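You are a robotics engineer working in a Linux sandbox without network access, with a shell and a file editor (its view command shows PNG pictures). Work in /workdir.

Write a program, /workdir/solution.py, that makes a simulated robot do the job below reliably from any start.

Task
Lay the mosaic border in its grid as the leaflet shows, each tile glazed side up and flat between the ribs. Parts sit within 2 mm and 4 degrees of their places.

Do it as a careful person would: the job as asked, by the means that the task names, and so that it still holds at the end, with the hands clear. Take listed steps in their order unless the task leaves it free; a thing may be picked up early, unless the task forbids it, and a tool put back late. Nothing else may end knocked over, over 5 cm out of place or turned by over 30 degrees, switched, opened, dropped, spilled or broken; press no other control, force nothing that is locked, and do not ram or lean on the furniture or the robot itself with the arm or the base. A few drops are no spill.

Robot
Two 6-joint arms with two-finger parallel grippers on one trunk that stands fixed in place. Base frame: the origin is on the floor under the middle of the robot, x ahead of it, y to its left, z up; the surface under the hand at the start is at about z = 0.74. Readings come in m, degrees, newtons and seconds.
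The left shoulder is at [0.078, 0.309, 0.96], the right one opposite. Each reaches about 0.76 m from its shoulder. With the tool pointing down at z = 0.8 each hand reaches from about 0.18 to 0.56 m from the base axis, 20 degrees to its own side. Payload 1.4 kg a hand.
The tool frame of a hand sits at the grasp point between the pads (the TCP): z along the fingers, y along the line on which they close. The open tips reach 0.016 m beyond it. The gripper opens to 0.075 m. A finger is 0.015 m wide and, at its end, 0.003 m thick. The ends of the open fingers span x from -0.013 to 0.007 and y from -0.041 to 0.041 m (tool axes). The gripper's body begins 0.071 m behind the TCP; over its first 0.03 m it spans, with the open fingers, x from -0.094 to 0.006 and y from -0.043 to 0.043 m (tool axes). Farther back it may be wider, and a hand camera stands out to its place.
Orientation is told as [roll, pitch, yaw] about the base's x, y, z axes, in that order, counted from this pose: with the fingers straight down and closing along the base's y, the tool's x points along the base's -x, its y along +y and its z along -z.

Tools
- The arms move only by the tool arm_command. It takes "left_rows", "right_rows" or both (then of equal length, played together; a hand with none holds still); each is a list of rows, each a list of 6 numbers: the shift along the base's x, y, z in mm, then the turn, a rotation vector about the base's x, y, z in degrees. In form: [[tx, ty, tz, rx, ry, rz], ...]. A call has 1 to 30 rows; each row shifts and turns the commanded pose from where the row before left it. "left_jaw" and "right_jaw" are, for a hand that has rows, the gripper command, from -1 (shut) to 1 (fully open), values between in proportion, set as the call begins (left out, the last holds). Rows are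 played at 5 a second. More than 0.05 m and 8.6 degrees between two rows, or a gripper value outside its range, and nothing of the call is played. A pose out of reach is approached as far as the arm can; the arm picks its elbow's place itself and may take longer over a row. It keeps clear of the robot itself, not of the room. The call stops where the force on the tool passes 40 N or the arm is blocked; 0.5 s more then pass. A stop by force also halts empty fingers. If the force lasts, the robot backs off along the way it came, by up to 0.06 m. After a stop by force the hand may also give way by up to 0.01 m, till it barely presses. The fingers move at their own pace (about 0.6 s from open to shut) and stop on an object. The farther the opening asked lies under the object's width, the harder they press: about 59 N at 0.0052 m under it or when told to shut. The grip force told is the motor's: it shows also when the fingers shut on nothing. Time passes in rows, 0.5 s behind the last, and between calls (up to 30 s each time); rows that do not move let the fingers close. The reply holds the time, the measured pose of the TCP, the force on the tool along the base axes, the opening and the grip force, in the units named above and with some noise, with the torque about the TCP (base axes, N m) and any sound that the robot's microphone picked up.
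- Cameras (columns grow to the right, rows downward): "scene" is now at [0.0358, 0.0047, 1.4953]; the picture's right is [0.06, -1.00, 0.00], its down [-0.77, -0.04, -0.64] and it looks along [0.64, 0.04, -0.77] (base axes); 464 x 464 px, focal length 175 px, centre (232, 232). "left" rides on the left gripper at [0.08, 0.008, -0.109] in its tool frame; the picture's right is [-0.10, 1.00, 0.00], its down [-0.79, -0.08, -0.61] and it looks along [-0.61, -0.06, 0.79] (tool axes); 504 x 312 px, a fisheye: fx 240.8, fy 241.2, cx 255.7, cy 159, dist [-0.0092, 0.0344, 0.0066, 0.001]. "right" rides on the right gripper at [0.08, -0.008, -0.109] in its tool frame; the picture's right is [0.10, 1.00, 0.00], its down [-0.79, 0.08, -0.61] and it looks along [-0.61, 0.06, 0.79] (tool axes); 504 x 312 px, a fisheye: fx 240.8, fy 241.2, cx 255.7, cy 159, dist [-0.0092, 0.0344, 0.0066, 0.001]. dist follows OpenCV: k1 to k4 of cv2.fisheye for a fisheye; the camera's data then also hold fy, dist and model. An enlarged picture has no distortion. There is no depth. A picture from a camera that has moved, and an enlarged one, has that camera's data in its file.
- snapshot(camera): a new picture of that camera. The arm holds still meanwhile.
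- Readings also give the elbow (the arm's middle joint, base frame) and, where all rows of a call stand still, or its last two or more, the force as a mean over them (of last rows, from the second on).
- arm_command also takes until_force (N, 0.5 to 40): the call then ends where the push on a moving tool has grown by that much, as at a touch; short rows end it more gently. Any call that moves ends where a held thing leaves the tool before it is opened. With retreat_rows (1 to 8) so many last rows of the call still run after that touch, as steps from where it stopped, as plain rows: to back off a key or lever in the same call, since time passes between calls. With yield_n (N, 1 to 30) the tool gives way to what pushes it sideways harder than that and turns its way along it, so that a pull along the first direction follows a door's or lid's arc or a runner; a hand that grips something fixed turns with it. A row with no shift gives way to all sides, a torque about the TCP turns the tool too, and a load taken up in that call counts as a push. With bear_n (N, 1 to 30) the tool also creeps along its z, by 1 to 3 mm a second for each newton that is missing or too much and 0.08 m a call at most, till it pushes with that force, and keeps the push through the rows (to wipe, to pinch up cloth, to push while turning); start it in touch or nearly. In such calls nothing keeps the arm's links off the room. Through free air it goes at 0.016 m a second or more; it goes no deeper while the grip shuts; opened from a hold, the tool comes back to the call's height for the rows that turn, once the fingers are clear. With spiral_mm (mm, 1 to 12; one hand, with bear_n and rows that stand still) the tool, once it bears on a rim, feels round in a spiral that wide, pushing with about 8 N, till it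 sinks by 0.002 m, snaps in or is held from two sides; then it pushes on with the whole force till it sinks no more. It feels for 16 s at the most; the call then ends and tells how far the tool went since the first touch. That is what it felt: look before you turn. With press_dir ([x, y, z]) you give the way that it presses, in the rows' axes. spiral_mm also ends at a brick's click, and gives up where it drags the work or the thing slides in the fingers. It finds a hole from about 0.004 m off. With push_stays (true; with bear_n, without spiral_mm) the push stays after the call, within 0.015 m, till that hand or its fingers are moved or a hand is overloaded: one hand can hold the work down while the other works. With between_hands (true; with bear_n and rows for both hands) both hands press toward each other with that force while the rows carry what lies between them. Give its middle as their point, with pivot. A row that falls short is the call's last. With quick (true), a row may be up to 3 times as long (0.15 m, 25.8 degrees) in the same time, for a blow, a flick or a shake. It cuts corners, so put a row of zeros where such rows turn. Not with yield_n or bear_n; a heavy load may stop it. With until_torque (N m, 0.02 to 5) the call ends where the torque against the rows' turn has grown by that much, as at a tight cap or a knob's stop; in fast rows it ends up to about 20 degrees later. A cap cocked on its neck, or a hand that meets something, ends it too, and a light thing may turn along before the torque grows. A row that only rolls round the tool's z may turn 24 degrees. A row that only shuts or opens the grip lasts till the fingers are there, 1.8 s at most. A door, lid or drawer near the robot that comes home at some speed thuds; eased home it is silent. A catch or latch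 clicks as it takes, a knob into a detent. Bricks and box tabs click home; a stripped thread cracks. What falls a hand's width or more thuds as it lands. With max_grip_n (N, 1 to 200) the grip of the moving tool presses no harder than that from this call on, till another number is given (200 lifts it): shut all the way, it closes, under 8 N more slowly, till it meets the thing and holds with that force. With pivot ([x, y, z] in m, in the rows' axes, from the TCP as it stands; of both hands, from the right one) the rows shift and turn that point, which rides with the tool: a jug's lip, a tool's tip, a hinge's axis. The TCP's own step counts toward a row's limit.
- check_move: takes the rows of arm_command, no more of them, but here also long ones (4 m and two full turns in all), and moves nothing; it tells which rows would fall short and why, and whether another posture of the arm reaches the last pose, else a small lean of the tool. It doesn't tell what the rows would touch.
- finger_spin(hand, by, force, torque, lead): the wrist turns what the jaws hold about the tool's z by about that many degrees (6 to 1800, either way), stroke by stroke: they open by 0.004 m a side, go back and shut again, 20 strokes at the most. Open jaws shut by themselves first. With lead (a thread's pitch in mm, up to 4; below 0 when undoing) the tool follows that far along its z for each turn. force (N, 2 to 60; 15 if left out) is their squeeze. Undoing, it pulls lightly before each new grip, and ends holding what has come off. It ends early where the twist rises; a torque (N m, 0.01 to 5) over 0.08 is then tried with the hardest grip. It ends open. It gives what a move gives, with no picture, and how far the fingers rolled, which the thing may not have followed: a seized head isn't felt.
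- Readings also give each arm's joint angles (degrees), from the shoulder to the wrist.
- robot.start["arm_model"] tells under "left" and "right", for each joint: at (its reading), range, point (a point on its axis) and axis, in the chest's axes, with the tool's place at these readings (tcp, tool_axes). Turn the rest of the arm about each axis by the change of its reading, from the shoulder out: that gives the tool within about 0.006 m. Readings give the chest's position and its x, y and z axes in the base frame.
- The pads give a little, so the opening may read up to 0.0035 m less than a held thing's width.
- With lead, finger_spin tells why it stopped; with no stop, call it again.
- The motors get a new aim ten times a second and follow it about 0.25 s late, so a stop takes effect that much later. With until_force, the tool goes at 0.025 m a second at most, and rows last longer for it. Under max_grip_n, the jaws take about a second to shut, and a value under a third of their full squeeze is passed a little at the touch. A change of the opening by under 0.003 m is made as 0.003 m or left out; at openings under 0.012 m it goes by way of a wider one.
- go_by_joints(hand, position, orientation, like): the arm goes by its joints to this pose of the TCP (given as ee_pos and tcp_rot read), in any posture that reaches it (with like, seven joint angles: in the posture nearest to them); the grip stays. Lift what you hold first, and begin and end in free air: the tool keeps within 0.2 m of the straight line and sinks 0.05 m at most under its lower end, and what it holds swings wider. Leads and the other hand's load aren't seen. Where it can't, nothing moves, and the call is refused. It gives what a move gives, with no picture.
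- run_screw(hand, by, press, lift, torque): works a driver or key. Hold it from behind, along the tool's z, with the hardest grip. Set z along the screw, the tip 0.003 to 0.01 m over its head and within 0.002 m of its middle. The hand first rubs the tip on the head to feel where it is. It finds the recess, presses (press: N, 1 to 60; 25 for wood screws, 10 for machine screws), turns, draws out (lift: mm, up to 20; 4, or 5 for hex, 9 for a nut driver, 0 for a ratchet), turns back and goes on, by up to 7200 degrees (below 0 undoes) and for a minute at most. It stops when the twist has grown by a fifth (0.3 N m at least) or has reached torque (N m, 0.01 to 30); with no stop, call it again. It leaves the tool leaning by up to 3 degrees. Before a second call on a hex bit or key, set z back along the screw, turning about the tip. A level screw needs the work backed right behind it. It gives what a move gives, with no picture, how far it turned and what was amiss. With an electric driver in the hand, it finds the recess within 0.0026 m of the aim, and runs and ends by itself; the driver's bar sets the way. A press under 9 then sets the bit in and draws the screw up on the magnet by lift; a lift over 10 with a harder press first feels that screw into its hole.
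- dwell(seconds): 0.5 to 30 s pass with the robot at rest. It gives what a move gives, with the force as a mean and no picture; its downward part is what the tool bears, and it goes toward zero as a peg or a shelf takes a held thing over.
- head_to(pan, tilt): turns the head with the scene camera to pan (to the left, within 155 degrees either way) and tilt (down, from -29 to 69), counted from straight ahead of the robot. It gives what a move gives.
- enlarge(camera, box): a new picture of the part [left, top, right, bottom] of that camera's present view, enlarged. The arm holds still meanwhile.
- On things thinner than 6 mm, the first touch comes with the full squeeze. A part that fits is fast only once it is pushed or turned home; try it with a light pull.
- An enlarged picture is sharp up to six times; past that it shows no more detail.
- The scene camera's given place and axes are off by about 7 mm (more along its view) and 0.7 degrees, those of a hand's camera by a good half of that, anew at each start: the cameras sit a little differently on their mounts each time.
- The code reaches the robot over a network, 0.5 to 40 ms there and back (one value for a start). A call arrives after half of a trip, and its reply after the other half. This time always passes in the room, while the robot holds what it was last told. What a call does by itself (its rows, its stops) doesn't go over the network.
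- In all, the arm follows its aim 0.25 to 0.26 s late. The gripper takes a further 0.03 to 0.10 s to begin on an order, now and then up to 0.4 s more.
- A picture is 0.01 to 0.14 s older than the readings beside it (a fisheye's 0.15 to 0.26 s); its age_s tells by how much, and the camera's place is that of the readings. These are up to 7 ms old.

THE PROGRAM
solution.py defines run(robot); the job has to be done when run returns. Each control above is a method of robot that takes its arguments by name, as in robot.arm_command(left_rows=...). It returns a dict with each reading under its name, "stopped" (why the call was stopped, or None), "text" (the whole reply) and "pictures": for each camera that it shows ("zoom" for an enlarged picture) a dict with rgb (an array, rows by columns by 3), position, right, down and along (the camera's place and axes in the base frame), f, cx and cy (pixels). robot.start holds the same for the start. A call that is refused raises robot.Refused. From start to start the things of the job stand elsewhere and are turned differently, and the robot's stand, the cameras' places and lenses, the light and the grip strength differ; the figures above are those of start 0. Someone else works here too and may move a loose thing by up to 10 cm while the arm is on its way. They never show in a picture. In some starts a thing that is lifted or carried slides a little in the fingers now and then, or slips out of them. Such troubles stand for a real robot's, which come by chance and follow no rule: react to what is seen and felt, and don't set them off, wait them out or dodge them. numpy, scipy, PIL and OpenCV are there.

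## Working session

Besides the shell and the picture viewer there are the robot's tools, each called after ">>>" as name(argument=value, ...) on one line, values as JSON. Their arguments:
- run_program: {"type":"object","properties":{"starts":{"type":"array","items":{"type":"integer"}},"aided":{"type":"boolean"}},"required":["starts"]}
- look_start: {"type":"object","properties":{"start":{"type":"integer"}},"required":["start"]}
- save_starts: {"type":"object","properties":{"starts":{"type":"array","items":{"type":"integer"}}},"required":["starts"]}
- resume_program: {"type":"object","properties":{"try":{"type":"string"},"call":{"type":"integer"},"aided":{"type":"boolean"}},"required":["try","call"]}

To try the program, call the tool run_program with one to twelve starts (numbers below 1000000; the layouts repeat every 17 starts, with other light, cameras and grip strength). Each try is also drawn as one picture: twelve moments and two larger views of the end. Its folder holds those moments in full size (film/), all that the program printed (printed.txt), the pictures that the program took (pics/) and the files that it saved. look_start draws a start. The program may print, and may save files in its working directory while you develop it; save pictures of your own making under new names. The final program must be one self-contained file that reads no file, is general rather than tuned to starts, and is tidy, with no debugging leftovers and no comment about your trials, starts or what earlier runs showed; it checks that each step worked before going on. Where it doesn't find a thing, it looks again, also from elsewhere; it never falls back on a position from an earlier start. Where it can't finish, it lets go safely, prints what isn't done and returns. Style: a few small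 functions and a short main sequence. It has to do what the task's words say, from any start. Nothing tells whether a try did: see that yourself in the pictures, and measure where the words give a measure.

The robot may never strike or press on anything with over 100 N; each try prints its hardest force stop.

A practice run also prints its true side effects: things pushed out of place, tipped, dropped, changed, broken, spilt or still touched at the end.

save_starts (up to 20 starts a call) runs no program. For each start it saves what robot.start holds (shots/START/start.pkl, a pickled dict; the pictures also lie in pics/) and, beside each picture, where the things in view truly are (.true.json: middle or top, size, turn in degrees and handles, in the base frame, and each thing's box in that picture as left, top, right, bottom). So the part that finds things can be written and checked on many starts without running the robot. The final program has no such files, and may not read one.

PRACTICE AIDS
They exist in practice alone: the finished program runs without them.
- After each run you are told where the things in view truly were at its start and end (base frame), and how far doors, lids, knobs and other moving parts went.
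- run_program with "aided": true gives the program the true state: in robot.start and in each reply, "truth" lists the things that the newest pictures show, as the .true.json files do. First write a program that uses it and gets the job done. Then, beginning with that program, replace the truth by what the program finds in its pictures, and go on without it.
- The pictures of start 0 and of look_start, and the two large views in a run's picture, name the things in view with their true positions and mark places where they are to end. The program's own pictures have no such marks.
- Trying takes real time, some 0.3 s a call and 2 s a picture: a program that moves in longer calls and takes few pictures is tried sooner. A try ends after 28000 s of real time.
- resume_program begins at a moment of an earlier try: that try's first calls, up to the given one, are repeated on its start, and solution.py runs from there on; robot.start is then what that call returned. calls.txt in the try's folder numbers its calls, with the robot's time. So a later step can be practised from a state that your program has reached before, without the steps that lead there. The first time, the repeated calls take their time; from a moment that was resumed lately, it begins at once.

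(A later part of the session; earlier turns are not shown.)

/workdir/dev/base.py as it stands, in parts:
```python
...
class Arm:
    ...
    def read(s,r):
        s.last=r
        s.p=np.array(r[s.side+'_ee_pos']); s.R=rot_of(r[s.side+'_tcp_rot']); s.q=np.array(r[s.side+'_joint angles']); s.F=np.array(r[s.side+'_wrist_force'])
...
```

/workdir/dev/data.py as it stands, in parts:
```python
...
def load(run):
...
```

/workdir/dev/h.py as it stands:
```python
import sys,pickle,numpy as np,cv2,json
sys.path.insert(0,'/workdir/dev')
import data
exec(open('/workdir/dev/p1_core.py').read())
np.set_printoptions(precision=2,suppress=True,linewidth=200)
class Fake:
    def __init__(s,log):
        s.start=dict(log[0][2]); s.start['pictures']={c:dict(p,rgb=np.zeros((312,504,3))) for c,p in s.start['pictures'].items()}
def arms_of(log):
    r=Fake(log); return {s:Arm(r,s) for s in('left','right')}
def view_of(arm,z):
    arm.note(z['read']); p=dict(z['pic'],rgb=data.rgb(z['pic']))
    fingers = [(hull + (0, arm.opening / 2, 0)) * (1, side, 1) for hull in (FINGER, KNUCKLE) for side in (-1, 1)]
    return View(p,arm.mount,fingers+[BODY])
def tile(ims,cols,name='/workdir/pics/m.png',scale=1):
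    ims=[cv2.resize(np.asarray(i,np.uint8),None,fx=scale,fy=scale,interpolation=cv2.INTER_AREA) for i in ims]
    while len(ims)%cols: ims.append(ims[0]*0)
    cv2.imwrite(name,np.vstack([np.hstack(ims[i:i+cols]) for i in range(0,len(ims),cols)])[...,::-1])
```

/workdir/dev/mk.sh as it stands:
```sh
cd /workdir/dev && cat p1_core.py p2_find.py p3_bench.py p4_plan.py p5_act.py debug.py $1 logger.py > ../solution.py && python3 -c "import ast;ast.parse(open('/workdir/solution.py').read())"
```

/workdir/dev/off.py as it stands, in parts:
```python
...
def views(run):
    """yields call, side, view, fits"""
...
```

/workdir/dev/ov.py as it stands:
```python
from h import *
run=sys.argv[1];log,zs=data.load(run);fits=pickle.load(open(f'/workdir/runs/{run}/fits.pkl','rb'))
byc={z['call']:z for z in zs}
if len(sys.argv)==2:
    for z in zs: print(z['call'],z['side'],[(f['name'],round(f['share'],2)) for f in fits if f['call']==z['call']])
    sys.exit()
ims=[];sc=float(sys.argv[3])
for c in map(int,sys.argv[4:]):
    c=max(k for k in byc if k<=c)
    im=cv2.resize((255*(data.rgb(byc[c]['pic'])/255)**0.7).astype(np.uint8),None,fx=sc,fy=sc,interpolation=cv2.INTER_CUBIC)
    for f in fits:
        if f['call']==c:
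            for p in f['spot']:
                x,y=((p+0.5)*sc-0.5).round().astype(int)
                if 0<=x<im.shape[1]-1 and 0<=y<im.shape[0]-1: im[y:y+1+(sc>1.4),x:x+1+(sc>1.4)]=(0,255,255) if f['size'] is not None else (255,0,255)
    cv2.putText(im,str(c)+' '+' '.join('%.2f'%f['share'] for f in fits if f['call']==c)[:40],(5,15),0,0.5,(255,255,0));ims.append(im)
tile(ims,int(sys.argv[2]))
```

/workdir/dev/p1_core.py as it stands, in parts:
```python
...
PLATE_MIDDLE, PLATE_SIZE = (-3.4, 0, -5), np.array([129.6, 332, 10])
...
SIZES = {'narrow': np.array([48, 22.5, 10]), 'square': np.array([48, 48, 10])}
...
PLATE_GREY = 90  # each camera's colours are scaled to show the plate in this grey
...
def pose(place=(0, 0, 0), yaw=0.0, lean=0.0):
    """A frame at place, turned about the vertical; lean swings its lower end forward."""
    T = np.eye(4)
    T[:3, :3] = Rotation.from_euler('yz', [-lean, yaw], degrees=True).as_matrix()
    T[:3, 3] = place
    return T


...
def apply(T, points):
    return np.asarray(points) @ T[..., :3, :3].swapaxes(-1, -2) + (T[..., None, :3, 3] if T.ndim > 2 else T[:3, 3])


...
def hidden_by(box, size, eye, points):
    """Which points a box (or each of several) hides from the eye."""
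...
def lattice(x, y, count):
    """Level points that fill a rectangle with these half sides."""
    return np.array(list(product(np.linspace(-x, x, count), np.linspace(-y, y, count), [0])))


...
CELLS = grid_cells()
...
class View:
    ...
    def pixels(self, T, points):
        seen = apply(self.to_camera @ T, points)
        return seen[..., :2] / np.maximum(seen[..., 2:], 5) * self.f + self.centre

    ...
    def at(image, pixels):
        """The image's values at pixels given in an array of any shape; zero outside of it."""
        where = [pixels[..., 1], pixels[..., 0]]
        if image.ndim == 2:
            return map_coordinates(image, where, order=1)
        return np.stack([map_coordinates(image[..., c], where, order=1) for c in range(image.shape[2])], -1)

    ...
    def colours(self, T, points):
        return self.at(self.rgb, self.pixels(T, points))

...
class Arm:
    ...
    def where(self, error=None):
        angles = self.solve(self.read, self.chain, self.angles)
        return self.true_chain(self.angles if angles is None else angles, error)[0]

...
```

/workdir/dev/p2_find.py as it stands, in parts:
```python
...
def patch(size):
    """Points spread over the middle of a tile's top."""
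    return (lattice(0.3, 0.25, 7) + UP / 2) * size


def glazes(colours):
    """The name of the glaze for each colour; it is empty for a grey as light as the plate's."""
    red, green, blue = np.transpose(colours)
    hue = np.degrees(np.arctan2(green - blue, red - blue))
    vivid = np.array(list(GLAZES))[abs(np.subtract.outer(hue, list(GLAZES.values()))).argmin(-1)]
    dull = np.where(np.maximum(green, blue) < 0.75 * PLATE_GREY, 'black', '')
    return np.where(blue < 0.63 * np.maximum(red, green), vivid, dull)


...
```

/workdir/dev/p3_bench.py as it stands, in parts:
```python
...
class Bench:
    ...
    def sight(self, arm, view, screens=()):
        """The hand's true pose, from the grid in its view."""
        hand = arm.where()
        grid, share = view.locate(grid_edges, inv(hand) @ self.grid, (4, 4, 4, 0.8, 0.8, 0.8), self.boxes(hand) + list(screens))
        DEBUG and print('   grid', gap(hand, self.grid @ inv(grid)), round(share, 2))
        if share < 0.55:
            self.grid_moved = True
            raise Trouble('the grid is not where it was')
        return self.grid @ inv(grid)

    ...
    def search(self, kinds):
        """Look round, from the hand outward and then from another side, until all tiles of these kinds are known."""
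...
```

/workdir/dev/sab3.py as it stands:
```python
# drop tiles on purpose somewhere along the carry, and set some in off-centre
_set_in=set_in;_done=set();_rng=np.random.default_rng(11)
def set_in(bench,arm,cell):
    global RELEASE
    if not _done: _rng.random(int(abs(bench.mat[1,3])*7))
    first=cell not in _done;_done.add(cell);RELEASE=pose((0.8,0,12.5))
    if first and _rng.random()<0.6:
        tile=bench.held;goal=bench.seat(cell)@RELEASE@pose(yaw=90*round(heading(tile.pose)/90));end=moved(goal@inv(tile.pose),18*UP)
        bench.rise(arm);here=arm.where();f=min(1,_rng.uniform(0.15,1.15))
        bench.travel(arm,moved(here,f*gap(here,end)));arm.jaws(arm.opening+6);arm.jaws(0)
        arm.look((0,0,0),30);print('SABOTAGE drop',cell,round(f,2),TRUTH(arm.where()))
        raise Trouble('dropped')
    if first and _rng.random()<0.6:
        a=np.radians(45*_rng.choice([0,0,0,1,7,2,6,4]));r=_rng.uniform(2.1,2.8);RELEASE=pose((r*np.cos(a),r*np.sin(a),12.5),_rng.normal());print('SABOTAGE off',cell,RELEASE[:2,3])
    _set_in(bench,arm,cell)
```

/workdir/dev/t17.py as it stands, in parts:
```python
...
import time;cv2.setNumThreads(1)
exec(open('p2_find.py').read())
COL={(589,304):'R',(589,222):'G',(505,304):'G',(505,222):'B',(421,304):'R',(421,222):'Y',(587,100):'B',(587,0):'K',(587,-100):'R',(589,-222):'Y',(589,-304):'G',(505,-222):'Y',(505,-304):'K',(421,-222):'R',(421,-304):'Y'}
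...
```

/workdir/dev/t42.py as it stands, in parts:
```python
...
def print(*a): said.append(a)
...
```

View /workdir/runs/031_start320/film.png

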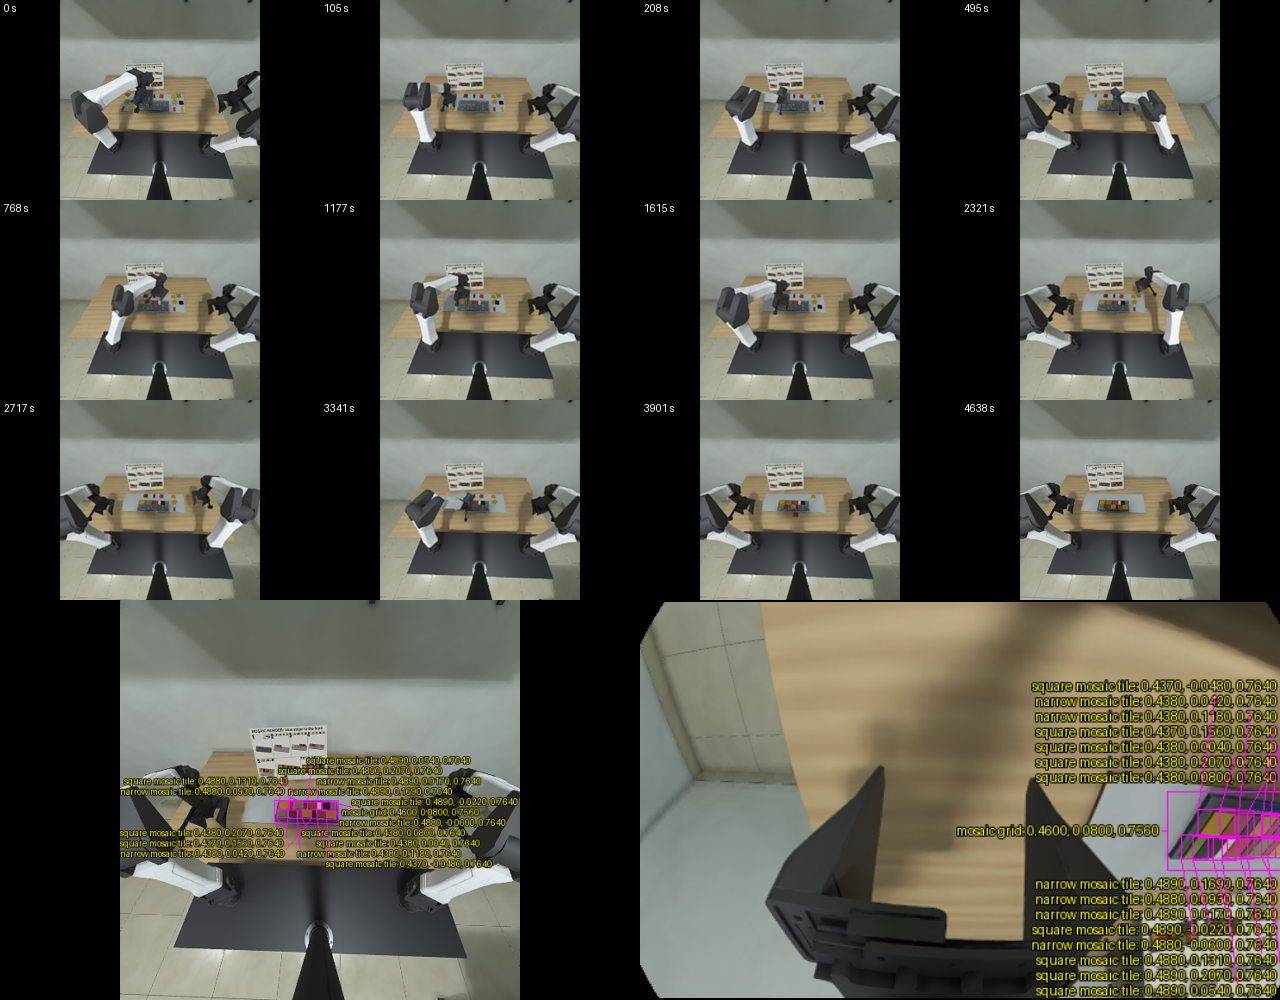

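```bash
cd /workdir/dev; python3 ov.py 031_start320 2 1.2 306 334 2340 2342 && cp /workdir/pics/m.png /workdir/pics/m320.png; awk '$1>730 && $1<765' /workdir/runs/031_start315/debug.txt | cut -c1-200; python3 ov.py 031_start315 3 1.0 740 744 747 750 755 761
```

```text
733 SABOTAGE drop 12 0.29 ('truth', [0.525, 0.113, 0.767], -89.0, 36)
733 Cell 13: dropped
739    glimpse ('square', 'yellow') [502.33 208.22  -3.05] 1.01 0.0
739    glimpse ('narrow', 'yellow') [491.36   2.51  -3.05] 0.95 0.0
739    glimpse ('square', 'red') [581.64 -32.34  -3.05] 0.81 0.0
739    glimpse ('square', 'red') [493.39  40.46  -3.05] 0.69 0.0
739    glimpse ('narrow', 'red') [502.2  168.17  -3.05] 0.59 0.0
739    glimpse ('narrow', 'brown') [491.52  80.62  -3.05] 0.56 0.0
739    glimpse ('square', 'green') [495.86 124.45  -3.05] 0.46 0.0
739    glimpse ('narrow', 'yellow') [459.03  72.33  98.95] 0.41 0.0
739    glimpse ('narrow', 'yellow') [466.25  19.88 116.95] 0.3 0.0
739    glimpse ('narrow', 'brown') [468.62 101.87 122.95] 0.28 0.02040816326530612
739    glimpse ('narrow', 'brown') [520.44  97.1   50.95] 0.28 0.02040816326530612
741    glimpse ('square', 'red') [580.05 -28.04  -3.05] 1.01 0.0
741    glimpse ('square', 'yellow') [500.32 204.53  -3.05] 1.0 0.0
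741    glimpse ('square', 'yellow') [441.15  71.49  -3.05] 0.81 0.0
741    glimpse ('narrow', 'red') [496.19 164.7   -3.05] 0.62 0.0
741    glimpse ('square', 'red') [493.48  38.66  -3.05] 0.58 0.0
741    glimpse ('narrow', 'brown') [491.61  78.82  -3.05] 0.54 0.0
741    glimpse ('narrow', 'red') [445.17 109.33  -3.05] 0.5 0.0
741    glimpse ('square', 'green') [494.17 126.75  -3.05] 0.47 0.0
741    glimpse ('square', 'green') [452.28 205.09  80.95] 0.44 0.0
741    glimpse ('square', 'brown') [447.3  149.28  -3.05] 0.44 0.0
741    glimpse ('narrow', 'brown') [603.06 -47.29 152.95] 0.33 0.32653061224489793
741    glimpse ('narrow', 'yellow') [510.17  13.74  62.95] 0.28 0.0
741    glimpse ('narrow', 'brown') [518.43  93.41  56.95] 0.28 0.0
743    glimpse ('square', 'yellow') [503.42 206.37  -3.05] 0.95 0.0
743    glimpse ('narrow', 'red') [503.39 168.32  -3.05] 0.66 0.0
743    glimpse ('narrow', 'brown') [492.72  80.76  -3.05] 0.52 0.0
743    glimpse ('square', 'green') [495.06 124.7   -3.05] 0.47 0.0
743    glimpse ('square', 'red') [497.    48.49  -3.05] 0.41 0.0
743    glimpse ('narrow', 'brown') [605.44 -21.38  92.95] 0.33 0.061224489795918366
745    glimpse ('narrow', 'yellow') [494.09  12.59  -3.05] 0.88 0.0
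745    glimpse ('square', 'yellow') [443.79  83.37  -3.05] 0.84 0.0
745    glimpse ('narrow', 'green') [489.72 -69.29  -3.05] 0.65 0.0
745    glimpse ('square', 'red') [496.11  50.54  -3.05] 0.56 0.0
745    glimpse ('square', 'black') [491.96 -27.35  -3.05] 0.56 0.0
745    glimpse ('square', 'yellow') [ 593.71 -184.99    2.95] 0.49 0.04081632653061224
745    glimpse ('narrow', 'brown') [496.35  92.58  -3.05] 0.47 0.0
745    glimpse ('square', 'red') [579.94 -30.04  -3.05] 0.37 0.0
745    glimpse ('narrow', 'black') [441.76  45.42  -3.05] 0.31 0.5714285714285714
747 INSPECT ('narrow', 'black') [430.92  39.64 770.72  -0.37   7.75  -3.29] [0.92] 0.64 0.33 True ('truth', [0.438, 0.08, 0.764], -91.0, 0)
747    glimpse ('narrow', 'yellow') [ 583.22 -156.39  140.95] 0.29 0.0
749    grid [ 0.11  0.06  0.12  0.11  0.3  -0.21] 0.9
750 LAID 12 (0, 0) 0.51 0.54 ('truth', [0.438, 0.08, 0.764], -91.0, 0)
750 PLAN 12 ('narrow', 'black') table left [426.14  39.92 771.37  -0.73  -4.98  -3.23] 0.0
755    tile [-5.5   0.26  7.3  -0.01 -0.21 -0.65] 0.9 tips 21.0 
755    steer 20 [-8.52  1.81 -2.95 -0.23  0.01 -0.61]
757    tile [-4.08  0.54  6.04 -0.01  0.01  0.4 ] 0.71 tips 21.1 
757    steer 20 [-3.19  0.86 -2.33  0.2  -0.03  0.42]
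759    tile [ 4.66 -1.26  1.42  0.03  0.1   0.49] 0.85 tips 1.8 black
759    steer 0 [ 5.46 -1.07  1.69  0.02  0.12  0.38]
761    tile [-0.12 -0.48  1.43  0.01  0.06 -0.07] 0.84 tips 3.3 black
761    steer 0 [ 0.1  -1.32  0.26 -0.01 -0.12  0.11]
762    width 0.0 height 11.8
762 Cell 13: the fingers missed a tile
```

View /workdir/pics/m320.png

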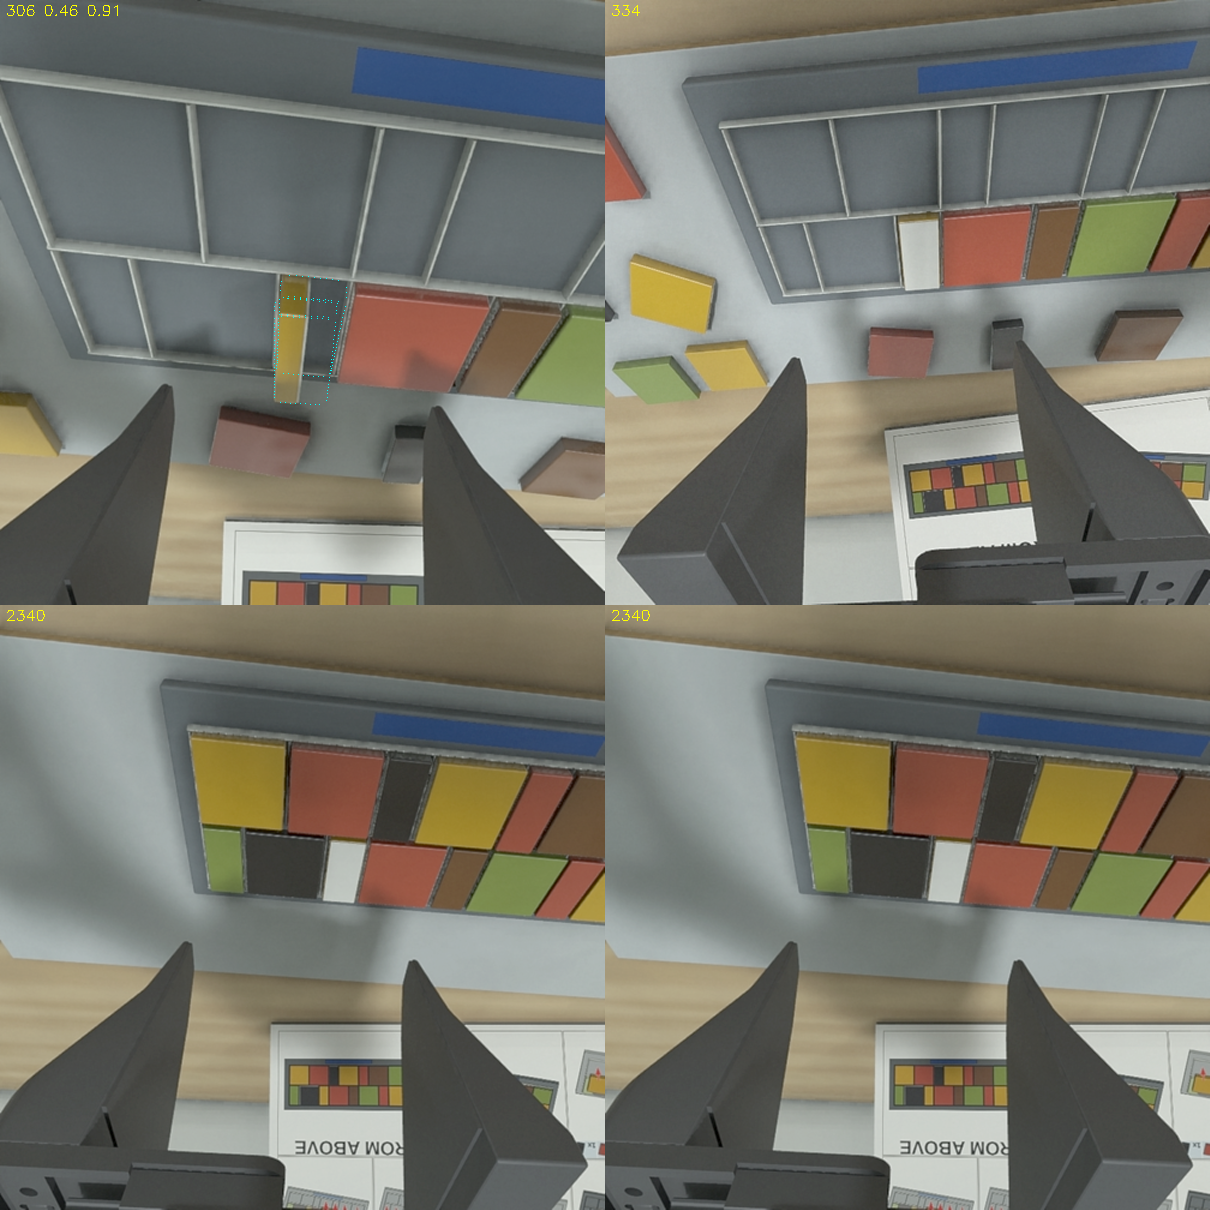

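View /workdir/pics/m.png

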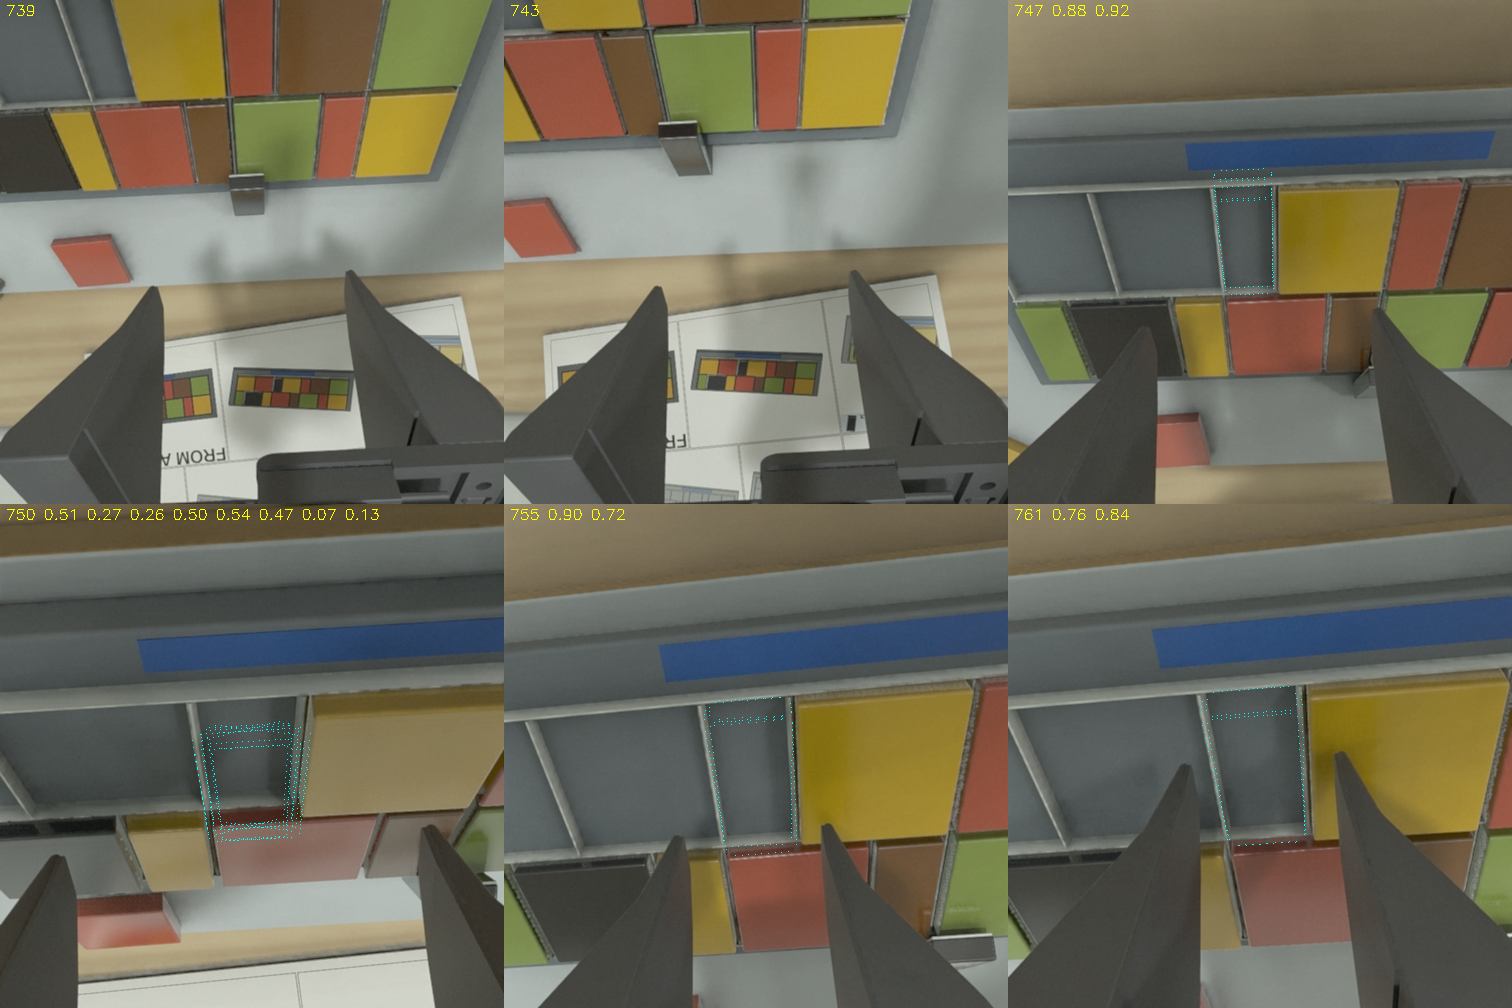

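```bash
cd /workdir/dev; cat off.py h.py data.py; ls -t t7*.py t6*.py | head -3; cat t74.py; ls /workdir/runs | tail -40; df -h /workdir | tail -1
```

```text
from h import *
import glob,re
DEBUG=0
for p in('p2_find','p3_bench'): exec(open(p+'.py').read())
def views(run):
    """yields call, side, view, fits"""
    log,zs=data.load(run);fits=pickle.load(open(f'/workdir/runs/{run}/fits.pkl','rb'));gains={};A=arms_of(log)
    by={}
    for f in fits: by.setdefault(f['call'],[]).append(f)
    for z in zs:
        fs=by.get(z['call'])
        if not fs: continue
        a=A[z['side']];a.note(z['read'])
        def make(g=None,a=a,z=z,fs=fs,op=a.opening):
            fingers=[(hull+(0,op/2,0))*(1,s,1) for hull in (FINGER,KNUCKLE) for s in(-1,1)]
            return View(dict(z['pic'],rgb=data.rgb(z['pic'])),inv(fs[0]['to_camera']),fingers+[BODY],gains.get(z['side'],1))
        if z['side'] not in gains:
            f=max(fs,key=lambda f:f['share'])
            if f['share']>.55: gains[z['side']]=PLATE_GREY/np.median(make().colours(f['T'],[c[:3,3]*(1,1,0) for _,c in CELLS]),0)
            continue
        yield z['call'],z['side'],make,fs
import sys,pickle,numpy as np,cv2,json
sys.path.insert(0,'/workdir/dev')
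import data
exec(open('/workdir/dev/p1_core.py').read())
np.set_printoptions(precision=2,suppress=True,linewidth=200)
class Fake:
    def __init__(s,log):
        s.start=dict(log[0][2]); s.start['pictures']={c:dict(p,rgb=np.zeros((312,504,3))) for c,p in s.start['pictures'].items()}
def arms_of(log):
    r=Fake(log); return {s:Arm(r,s) for s in('left','right')}
def view_of(arm,z):
    arm.note(z['read']); p=dict(z['pic'],rgb=data.rgb(z['pic']))
    fingers = [(hull + (0, arm.opening / 2, 0)) * (1, side, 1) for hull in (FINGER, KNUCKLE) for side in (-1, 1)]
    return View(p,arm.mount,fingers+[BODY])
def tile(ims,cols,name='/workdir/pics/m.png',scale=1):
    ims=[cv2.resize(np.asarray(i,np.uint8),None,fx=scale,fy=scale,interpolation=cv2.INTER_AREA) for i in ims]
    while len(ims)%cols: ims.append(ims[0]*0)
    cv2.imwrite(name,np.vstack([np.hstack(ims[i:i+cols]) for i in range(0,len(ims),cols)])[...,::-1])
import pickle,glob,json,numpy as np,cv2
from PIL import Image
def load(run):
    log=pickle.load(open(f'/workdir/runs/{run}/log.pkl','rb'))
    zf=sorted(glob.glob(f'/workdir/runs/{run}/pics/*_zoom.png'),key=lambda f:int(f.split('/')[-1].split('_')[0]))
    out=[];last=log[0][2];k=0
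    for i,(n,kw,r) in enumerate(log):
        if 'left_ee_pos' in r: last=r
        if n=='enlarge' and 'pictures' in r:
            p=dict(r['pictures']['zoom']); p['file']=zf[k]; k+=1
            out.append(dict(pic=p,side=kw['camera'],read=last,call=i,reply=r))
    return log,out
def rgb(p): return np.asarray(Image.open(p['file']).convert('RGB'))
t74.py
t73.py
t72.py
from off import *
import sys
out=[];sim=[];HS=(2,2,.02,.05,.05,1);rng=np.random.default_rng(0)
for d in sorted(glob.glob(sys.argv[1])):
    run=d.split('/')[-1];txt=open(d+'/debug.txt').read()
    for call,side,make,fs in views(run):
        if not re.search(rf"^{call} +held ",txt,re.M): continue
        f=fs[0];t=Tile(('narrow' if f['size'][1]<30 else 'square',''),None);v=make();P=f['prior'];c=corners(t.size);sc=v.scale(P,[(0,0,0)])
        def test(P):
            T,s=v.locate(t.edges,P,HS);return s,abs(v.pixels(T,c)-v.pixels(P,c)).mean(0).max()/sc
        out.append((int(run[:3]),int(run[-3:]),call,t.kind[0]=='narrow',*test(P)))
        if rng.random()<.3:
            e=np.array([rng.uniform(-5,5),0,rng.uniform(-3,3),0,rng.uniform(-10,10),0])*(rng.random(6)<.6)
            if e.any(): sim.append((t.kind[0]=='narrow',*e[[0,2,4]],*test(P@twist(e))))
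pickle.dump((out,sim),open(sys.argv[2],'wb'))
025_start204
025_start205
026_start200
026_start201
026_start202
026_start206
027_start207
027_start208
027_start209
027_start210
027_start211
027_start212
027_start213
027_start214
027_start215
027_start216
028_start300
028_start301
028_start302
028_start303
028_start304
028_start305
029_start302
029_start303
029_start306
029_start307
029_start308
029_start309
029_start310
029_start311
030_start312
030_start313
030_start314
030_start315
031_start315
031_start316
031_start317
031_start318
031_start319
031_start320
/dev/vda        252G  8.4G   73G  11% /
```

```bash
cd /workdir/dev; cat > t75.py <<'E'
from off import *
import sys
rng=np.random.default_rng(0);out=[]
for d in sorted(glob.glob(sys.argv[1])):
    run=d.split('/')[-1];txt=open(d+'/debug.txt').read()
    if 'SABO' in txt and run!='031_start315': continue
    plans=[(int(m[1]),int(m[2]),m[3]) for m in re.finditer(r"^(\d+) PLAN (\d+) \('\w+', '(\w+)'",txt,re.M)]
    laid=[(int(m[1]),int(m[2])) for m in re.finditer(r"^(\d+) LAID (\d+) \(0, 0\)",txt,re.M)]
    for call,side,make,fs in views(run):
        pl=[p for p in plans if p[0]<call]
        f=max(fs,key=lambda f:f['share'])
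        if pl and pl[-1][2]=='black' and re.search(rf"^{call} +tile ",txt,re.M) and run!='031_start315':
            v=make();out.append((run,call,'black',v.colours(f['T'],patch(f['size']))))
        g=[f for f in fs if f['name']=='grid_edges' and f['share']>.7]
        if g and rng.random()<.25:
            v=make();G=g[0]['T'];done={c for k,c in laid if k<call}
            for c,(sh,P) in enumerate(CELLS):
                pts=apply(P,patch(SIZES[sh]))
                if c in done: 
                    if c in(6,12) and v.at(v.free,v.pixels(G,pts)).all(): out.append((run,call,'blacklaid',v.colours(G,pts)))
                    continue
                if pl and c==pl[-1][1]: continue
                pts=pts*(1,1,0)
                hid=any(hidden_by(b,s+4,v.eye,apply(G,pts)).any() for b,s in g[0]['screens'])
                if not hid and v.at(v.free,v.pixels(G,pts)).all(): out.append((run,call,'floor',v.colours(G,pts)))
            for q in [(-70-8,y,-10) for y in(-200,-100,0,100,200)]+[(80,y,-10) for y in(-200,-100,0,100,200)]:
                pts=lattice(2,10,7)+q;hid=any(hidden_by(b,s+8,v.eye,apply(G,pts)).any() for b,s in g[0]['screens']+[(G@pose(PLATE_MIDDLE),PLATE_SIZE)])
                if not hid and v.at(v.free,v.pixels(G,pts)).all(): out.append((run,call,'mat',v.colours(G,pts)))
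pickle.dump(out,open(sys.argv[2],'wb'))
E
(python3 t75.py '/workdir/runs/02[78]*' a.pkl & python3 t75.py '/workdir/runs/029*' b.pkl;  python3 t75.py '/workdir/runs/031_start315' c.pkl; wait)
cat > t76.py <<'E'
from off import *
out=sum((pickle.load(open(n+'.pkl','rb')) for n in 'abc'),[])
im=np.full((800,1200,3),255,np.uint8);col=dict(black=(0,0,0),blacklaid=(255,0,0),floor=(0,0,255),mat=(0,180,0))
for run,call,k,c in out:
    m=np.median(c,0);x=int(max(m[1:])/90*500);y=int(500-np.log(m[0]/m[2])*1000)
    cv2.circle(im,(x,y),2,col[k],-1)
for w in(-.1,0,.1,.2,.3,.4): cv2.line(im,(0,int(500-w*1000)),(1200,int(500-w*1000)),(200,200,200));cv2.putText(im,str(w),(0,int(500-w*1000)),0,.5,(0,0,0))
for b in(.25,.5,.75,1,1.5,2): cv2.line(im,(int(b*500),0),(int(b*500),800),(200,200,200));cv2.putText(im,str(b),(int(b*500),790),0,.5,(0,0,0))
cv2.imwrite('/workdir/pics/m.png',im[...,::-1])
print(Counter(o[2] for o in out))
E
python3 t76.py
```

```text
Counter({'floor': 1442, 'mat': 461, 'black': 267, 'blacklaid': 49})
```

View /workdir/pics/m.png

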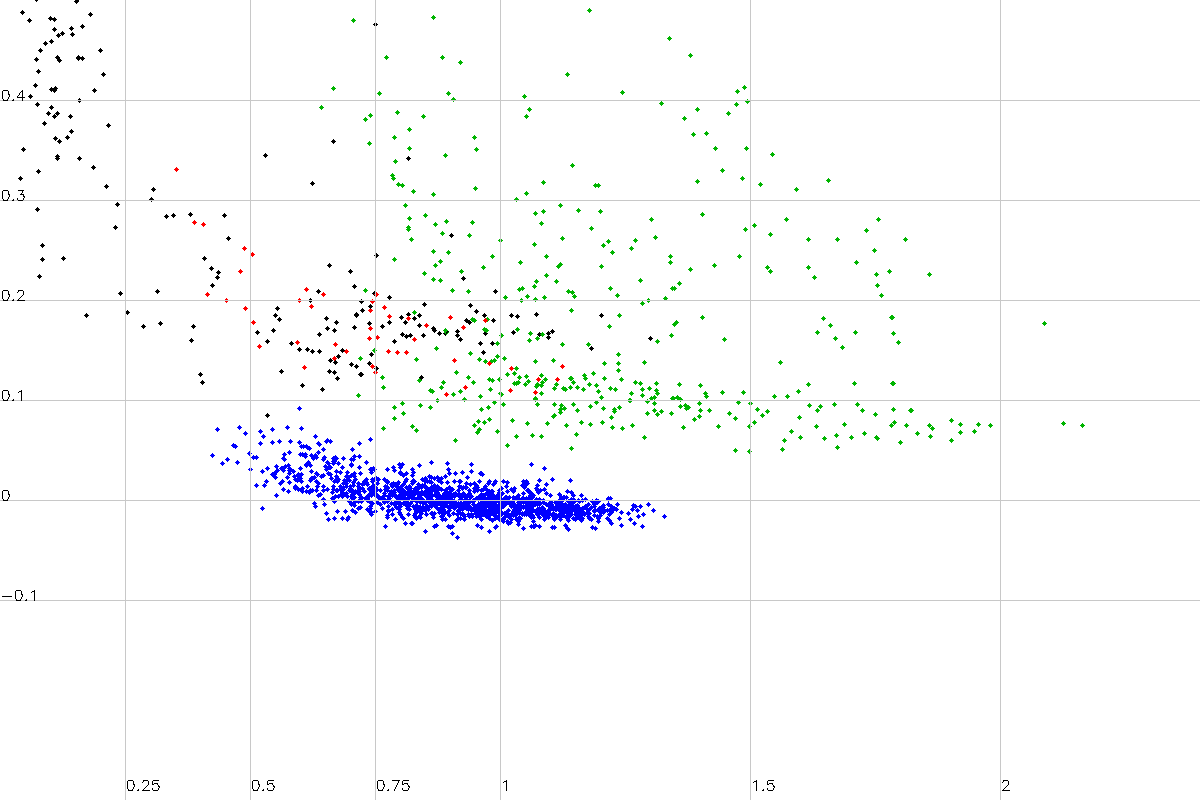

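```bash
cd /workdir/dev; mkdir -p old/v26; cp p?_*.py old/v26/; python3 - <<'E'
s=open('p2_find.py').read()
a='''    """The name of the glaze for each colour; it is empty for a grey as light as the plate's."""
'''
b='''    """The name of the glaze for each colour; it is empty for a grey. Black is warmer than the plate in shadow."""
'''
assert a in s; s=s.replace(a,b)
a="np.where(np.maximum(green, blue) < 0.75 * PLATE_GREY, 'black', '')"
b="np.where((green < 0.75 * PLATE_GREY) & (1.1 * blue < red + 1), 'black', '')"
assert a in s; s=s.replace(a,b)
open('p2_find.py','w').write(s)
E
cat > t77.py <<'E'
import re,glob,numpy as np
w=[]
for f in sorted(glob.glob('/workdir/runs/0[23]*/debug.txt')):
    for m in re.finditer(r"review (\d+) \('\w+', 'black'\) \[\s*([\d.]+)\s+([\d.]+)\s+([\d.]+)\s*\] (\w*)",open(f).read()):
        r,g,b=map(float,m.group(2,3,4));w.append((round((r+1)/b,3),round(g/90,2),f.split('/')[-2],m[1],m[5]))
w.sort();print(len(w),w[:8]);print(sorted(w,key=lambda x:-x[1])[:8])
E
python3 t77.py
cat > t78.py <<'E'
from off import *
import sys
w=[]
for d in sorted(glob.glob(sys.argv[1])):
    run=d.split('/')[-1];txt=open(d+'/debug.txt').read()
    calls={int(m[1]) for m in re.finditer(r"^(\d+) +scan \('\w+', 'black'\).* (0\.[89]\d*|1\.0)$",txt,re.M)}
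    for call,side,make,fs in views(run):
        if call>max(calls,default=0): break
        if call in calls:
            v=make()
            for f in fs:
                m=np.median(v.colours(f['start'],patch(f['size'])),0)
                if m[2]>.63*max(m[:2]) and f['share']>.75: w.append((round(float((m[0]+1)/m[2]),3),round(float(m[1]/90),2),run,call))
w.sort();print(len(w),w[:8]);print(sorted(w,key=lambda x:-x[1])[:8])
E
python3 t78.py '/workdir/runs/02[789]*'
```

```text
90 [(1.251, 0.41, '028_start303', '6', 'black'), (1.271, 0.42, '029_start303', '6', 'black'), (1.275, 0.42, '027_start211', '6', 'black'), (1.283, 0.38, '027_start213', '6', 'black'), (1.303, 0.44, '023_start4', '6', 'black'), (1.308, 0.4, '023_start7', '6', 'black'), (1.308, 0.43, '031_start320', '6', 'black'), (1.311, 0.43, '027_start207', '6', 'black')]
[(1.443, 0.51, '025_start201', '12', 'black'), (1.327, 0.5, '025_start201', '6', 'black'), (1.406, 0.49, '026_start202', '12', 'black'), (1.46, 0.48, '026_start201', '12', 'black'), (1.342, 0.47, '026_start201', '6', 'black'), (1.406, 0.47, '025_start202', '12', 'black'), (1.467, 0.47, '025_start201', '12', 'black'), (1.36, 0.46, '025_start201', '6', 'black')]
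44 [(1.183, 0.58, '027_start209', 40), (1.184, 0.58, '027_start209', 40), (1.187, 0.62, '029_start311', 39), (1.192, 0.61, '029_start311', 39), (1.205, 0.56, '029_start302', 39), (1.209, 0.53, '029_start306', 40), (1.209, 0.56, '029_start302', 39), (1.213, 0.51, '029_start308', 39)]
[(1.187, 0.62, '029_start311', 39), (1.192, 0.61, '029_start311', 39), (1.245, 0.59, '029_start307', 40), (1.183, 0.58, '027_start209', 40), (1.184, 0.58, '027_start209', 40), (1.205, 0.56, '029_start302', 39), (1.209, 0.56, '029_start302', 39), (1.209, 0.53, '029_start306', 40)]
```

```bash
cd /workdir; bash dev/mk.sh sab3.py
```

```text
(no output)
```

>>> run_program(starts=[315,321], aided=true)

```text
start 315: the program ran to its end; ended at 892 s after 505 calls; force stops 0; side effects: none; picture: runs/032_start315/film.png
truly, at the start (base frame, m): mosaic grid middle [0.46, 0.08, 0.756], turned -90.0 degrees; square mosaic tile middle [0.505, -0.142, 0.754], turned -89.0 degrees; narrow mosaic tile middle [0.421, 0.384, 0.754], turned -92.0 degrees; square mosaic tile middle [0.589, -0.224, 0.754], turned -91.0 degrees; narrow mosaic tile middle [0.517, 0.312, 0.754], turned 86.0 degrees; square mosaic tile middle [0.587, -0.02, 0.754], turned -87.0 degrees; narrow mosaic tile middle [0.421, -0.224, 0.754], turned -87.0 degrees; square mosaic tile middle [0.505, -0.224, 0.754], turned -91.0 degrees; narrow mosaic tile middle [0.589, 0.302, 0.754], turned -90.0 degrees; square mosaic tile middle [0.505, 0.384, 0.754], turned -89.0 degrees; square mosaic tile middle [0.587, 0.18, 0.754], turned -94.0 degrees; narrow mosaic tile middle [0.421, -0.16, 0.754], turned -143.0 degrees; square mosaic tile middle [0.421, 0.302, 0.754], turned -92.0 degrees; narrow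 mosaic tile middle [0.587, 0.08, 0.754], turned -87.0 degrees; square mosaic tile middle [0.606, 0.393, 0.754], turned 155.0 degrees; square mosaic tile middle [0.605, -0.144, 0.754], turned -47.0 degrees
truly, at the end (base frame, m): mosaic grid middle [0.46, 0.08, 0.756], turned -90.0 degrees; square mosaic tile middle [0.505, -0.142, 0.754], turned -89.0 degrees; narrow mosaic tile middle [0.489, 0.169, 0.764], turned -90.0 degrees; square mosaic tile middle [0.589, -0.224, 0.754], turned -91.0 degrees; narrow mosaic tile middle [0.348, 0.06, 0.745], turned 93.0 degrees; square mosaic tile middle [0.587, -0.02, 0.754], turned -87.0 degrees; narrow mosaic tile middle [0.421, -0.224, 0.754], turned -87.0 degrees; square mosaic tile middle [0.505, -0.224, 0.754], turned -91.0 degrees; narrow mosaic tile middle [0.589, 0.302, 0.754], turned -90.0 degrees; square mosaic tile middle [0.488, 0.131, 0.764], turned -90.0 degrees; square mosaic tile middle [0.587, 0.18, 0.754], turned -94.0 degrees; narrow mosaic tile middle [0.421, -0.16, 0.754], turned -143.0 degrees; square mosaic tile middle [0.489, 0.208, 0.764], turned -90.0 degrees; narrow mosaic tile middle [0.587, 0.08, 0.754], turned -87.0 degrees; square mosaic tile middle [0.606, 0.393, 0.754], turned 155.0 degrees; square mosaic tile middle [0.605, -0.144, 0.754], turned -46.0 degrees
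LEAFLET True
TILES 14 Counter({('narrow', 'black'): 1})
Stopped: cell 4 could not be filled
Not done: cells [4, 5, 6, 7, 8, 9, 10, 11, 12, 13, 14, 15], counted from the back left.

start 321: the program ran to its end; ended at 1820 s after 1151 calls; force stops 0; side effects: none; picture: runs/032_start321/film.png
truly, at the start (base frame, m): mosaic grid middle [0.46, -0.07, 0.756], turned -90.0 degrees; square mosaic tile middle [0.505, -0.292, 0.754], turned -89.0 degrees; narrow mosaic tile middle [0.421, 0.234, 0.754], turned -92.0 degrees; square mosaic tile middle [0.589, -0.374, 0.754], turned -91.0 degrees; narrow mosaic tile middle [0.51, 0.171, 0.754], turned -114.0 degrees; square mosaic tile middle [0.587, -0.17, 0.754], turned -87.0 degrees; narrow mosaic tile middle [0.441, -0.381, 0.754], turned -163.0 degrees; square mosaic tile middle [0.505, -0.374, 0.754], turned -91.0 degrees; narrow mosaic tile middle [0.589, 0.152, 0.754], turned -90.0 degrees; square mosaic tile middle [0.505, 0.234, 0.754], turned -89.0 degrees; square mosaic tile middle [0.573, 0.019, 0.754], turned 61.0 degrees; narrow mosaic tile middle [0.421, -0.292, 0.754], turned -90.0 degrees; square mosaic tile middle [0.421, 0.152, 0.754], turned -92.0 degrees; narrow mosaic tile middle [0.581, -0.055, 0.754], turned 32.0 degrees; square mosaic tile middle [0.589, 0.234, 0.754], turned -93.0 degrees; square mosaic tile middle [0.589, -0.292, 0.754], turned -89.0 degrees
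truly, at the end (base frame, m): mosaic grid middle [0.46, -0.07, 0.756], turned -90.0 degrees; square mosaic tile middle [0.437, -0.07, 0.764], turned -90.0 degrees; narrow mosaic tile middle [0.488, 0.019, 0.764], turned -90.0 degrees; square mosaic tile middle [0.438, 0.058, 0.764], turned -90.0 degrees; narrow mosaic tile middle [0.489, -0.057, 0.764], turned -90.0 degrees; square mosaic tile middle [0.489, -0.096, 0.764], turned -90.0 degrees; narrow mosaic tile middle [0.489, -0.134, 0.764], turned -90.0 degrees; square mosaic tile middle [0.488, -0.172, 0.764], turned 0.0 degrees; narrow mosaic tile middle [0.488, -0.21, 0.764], turned -90.0 degrees; square mosaic tile middle [0.488, -0.019, 0.764], turned -90.0 degrees; square mosaic tile middle [0.438, 0.006, 0.764], turned 90.0 degrees; narrow mosaic tile middle [0.437, -0.031, 0.764], turned -90.0 degrees; square mosaic tile middle [0.489, 0.057, 0.764], turned -90.0 degrees; narrow mosaic tile middle [0.438, -0.108, 0.764], turned -90.0 degrees; square mosaic tile middle [0.438, -0.146, 0.764], turned -90.0 degrees; square mosaic tile middle [0.438, -0.197, 0.764], turned 180.0 degrees
LEAFLET True
TILES 15 Counter()
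The border is laid.
```

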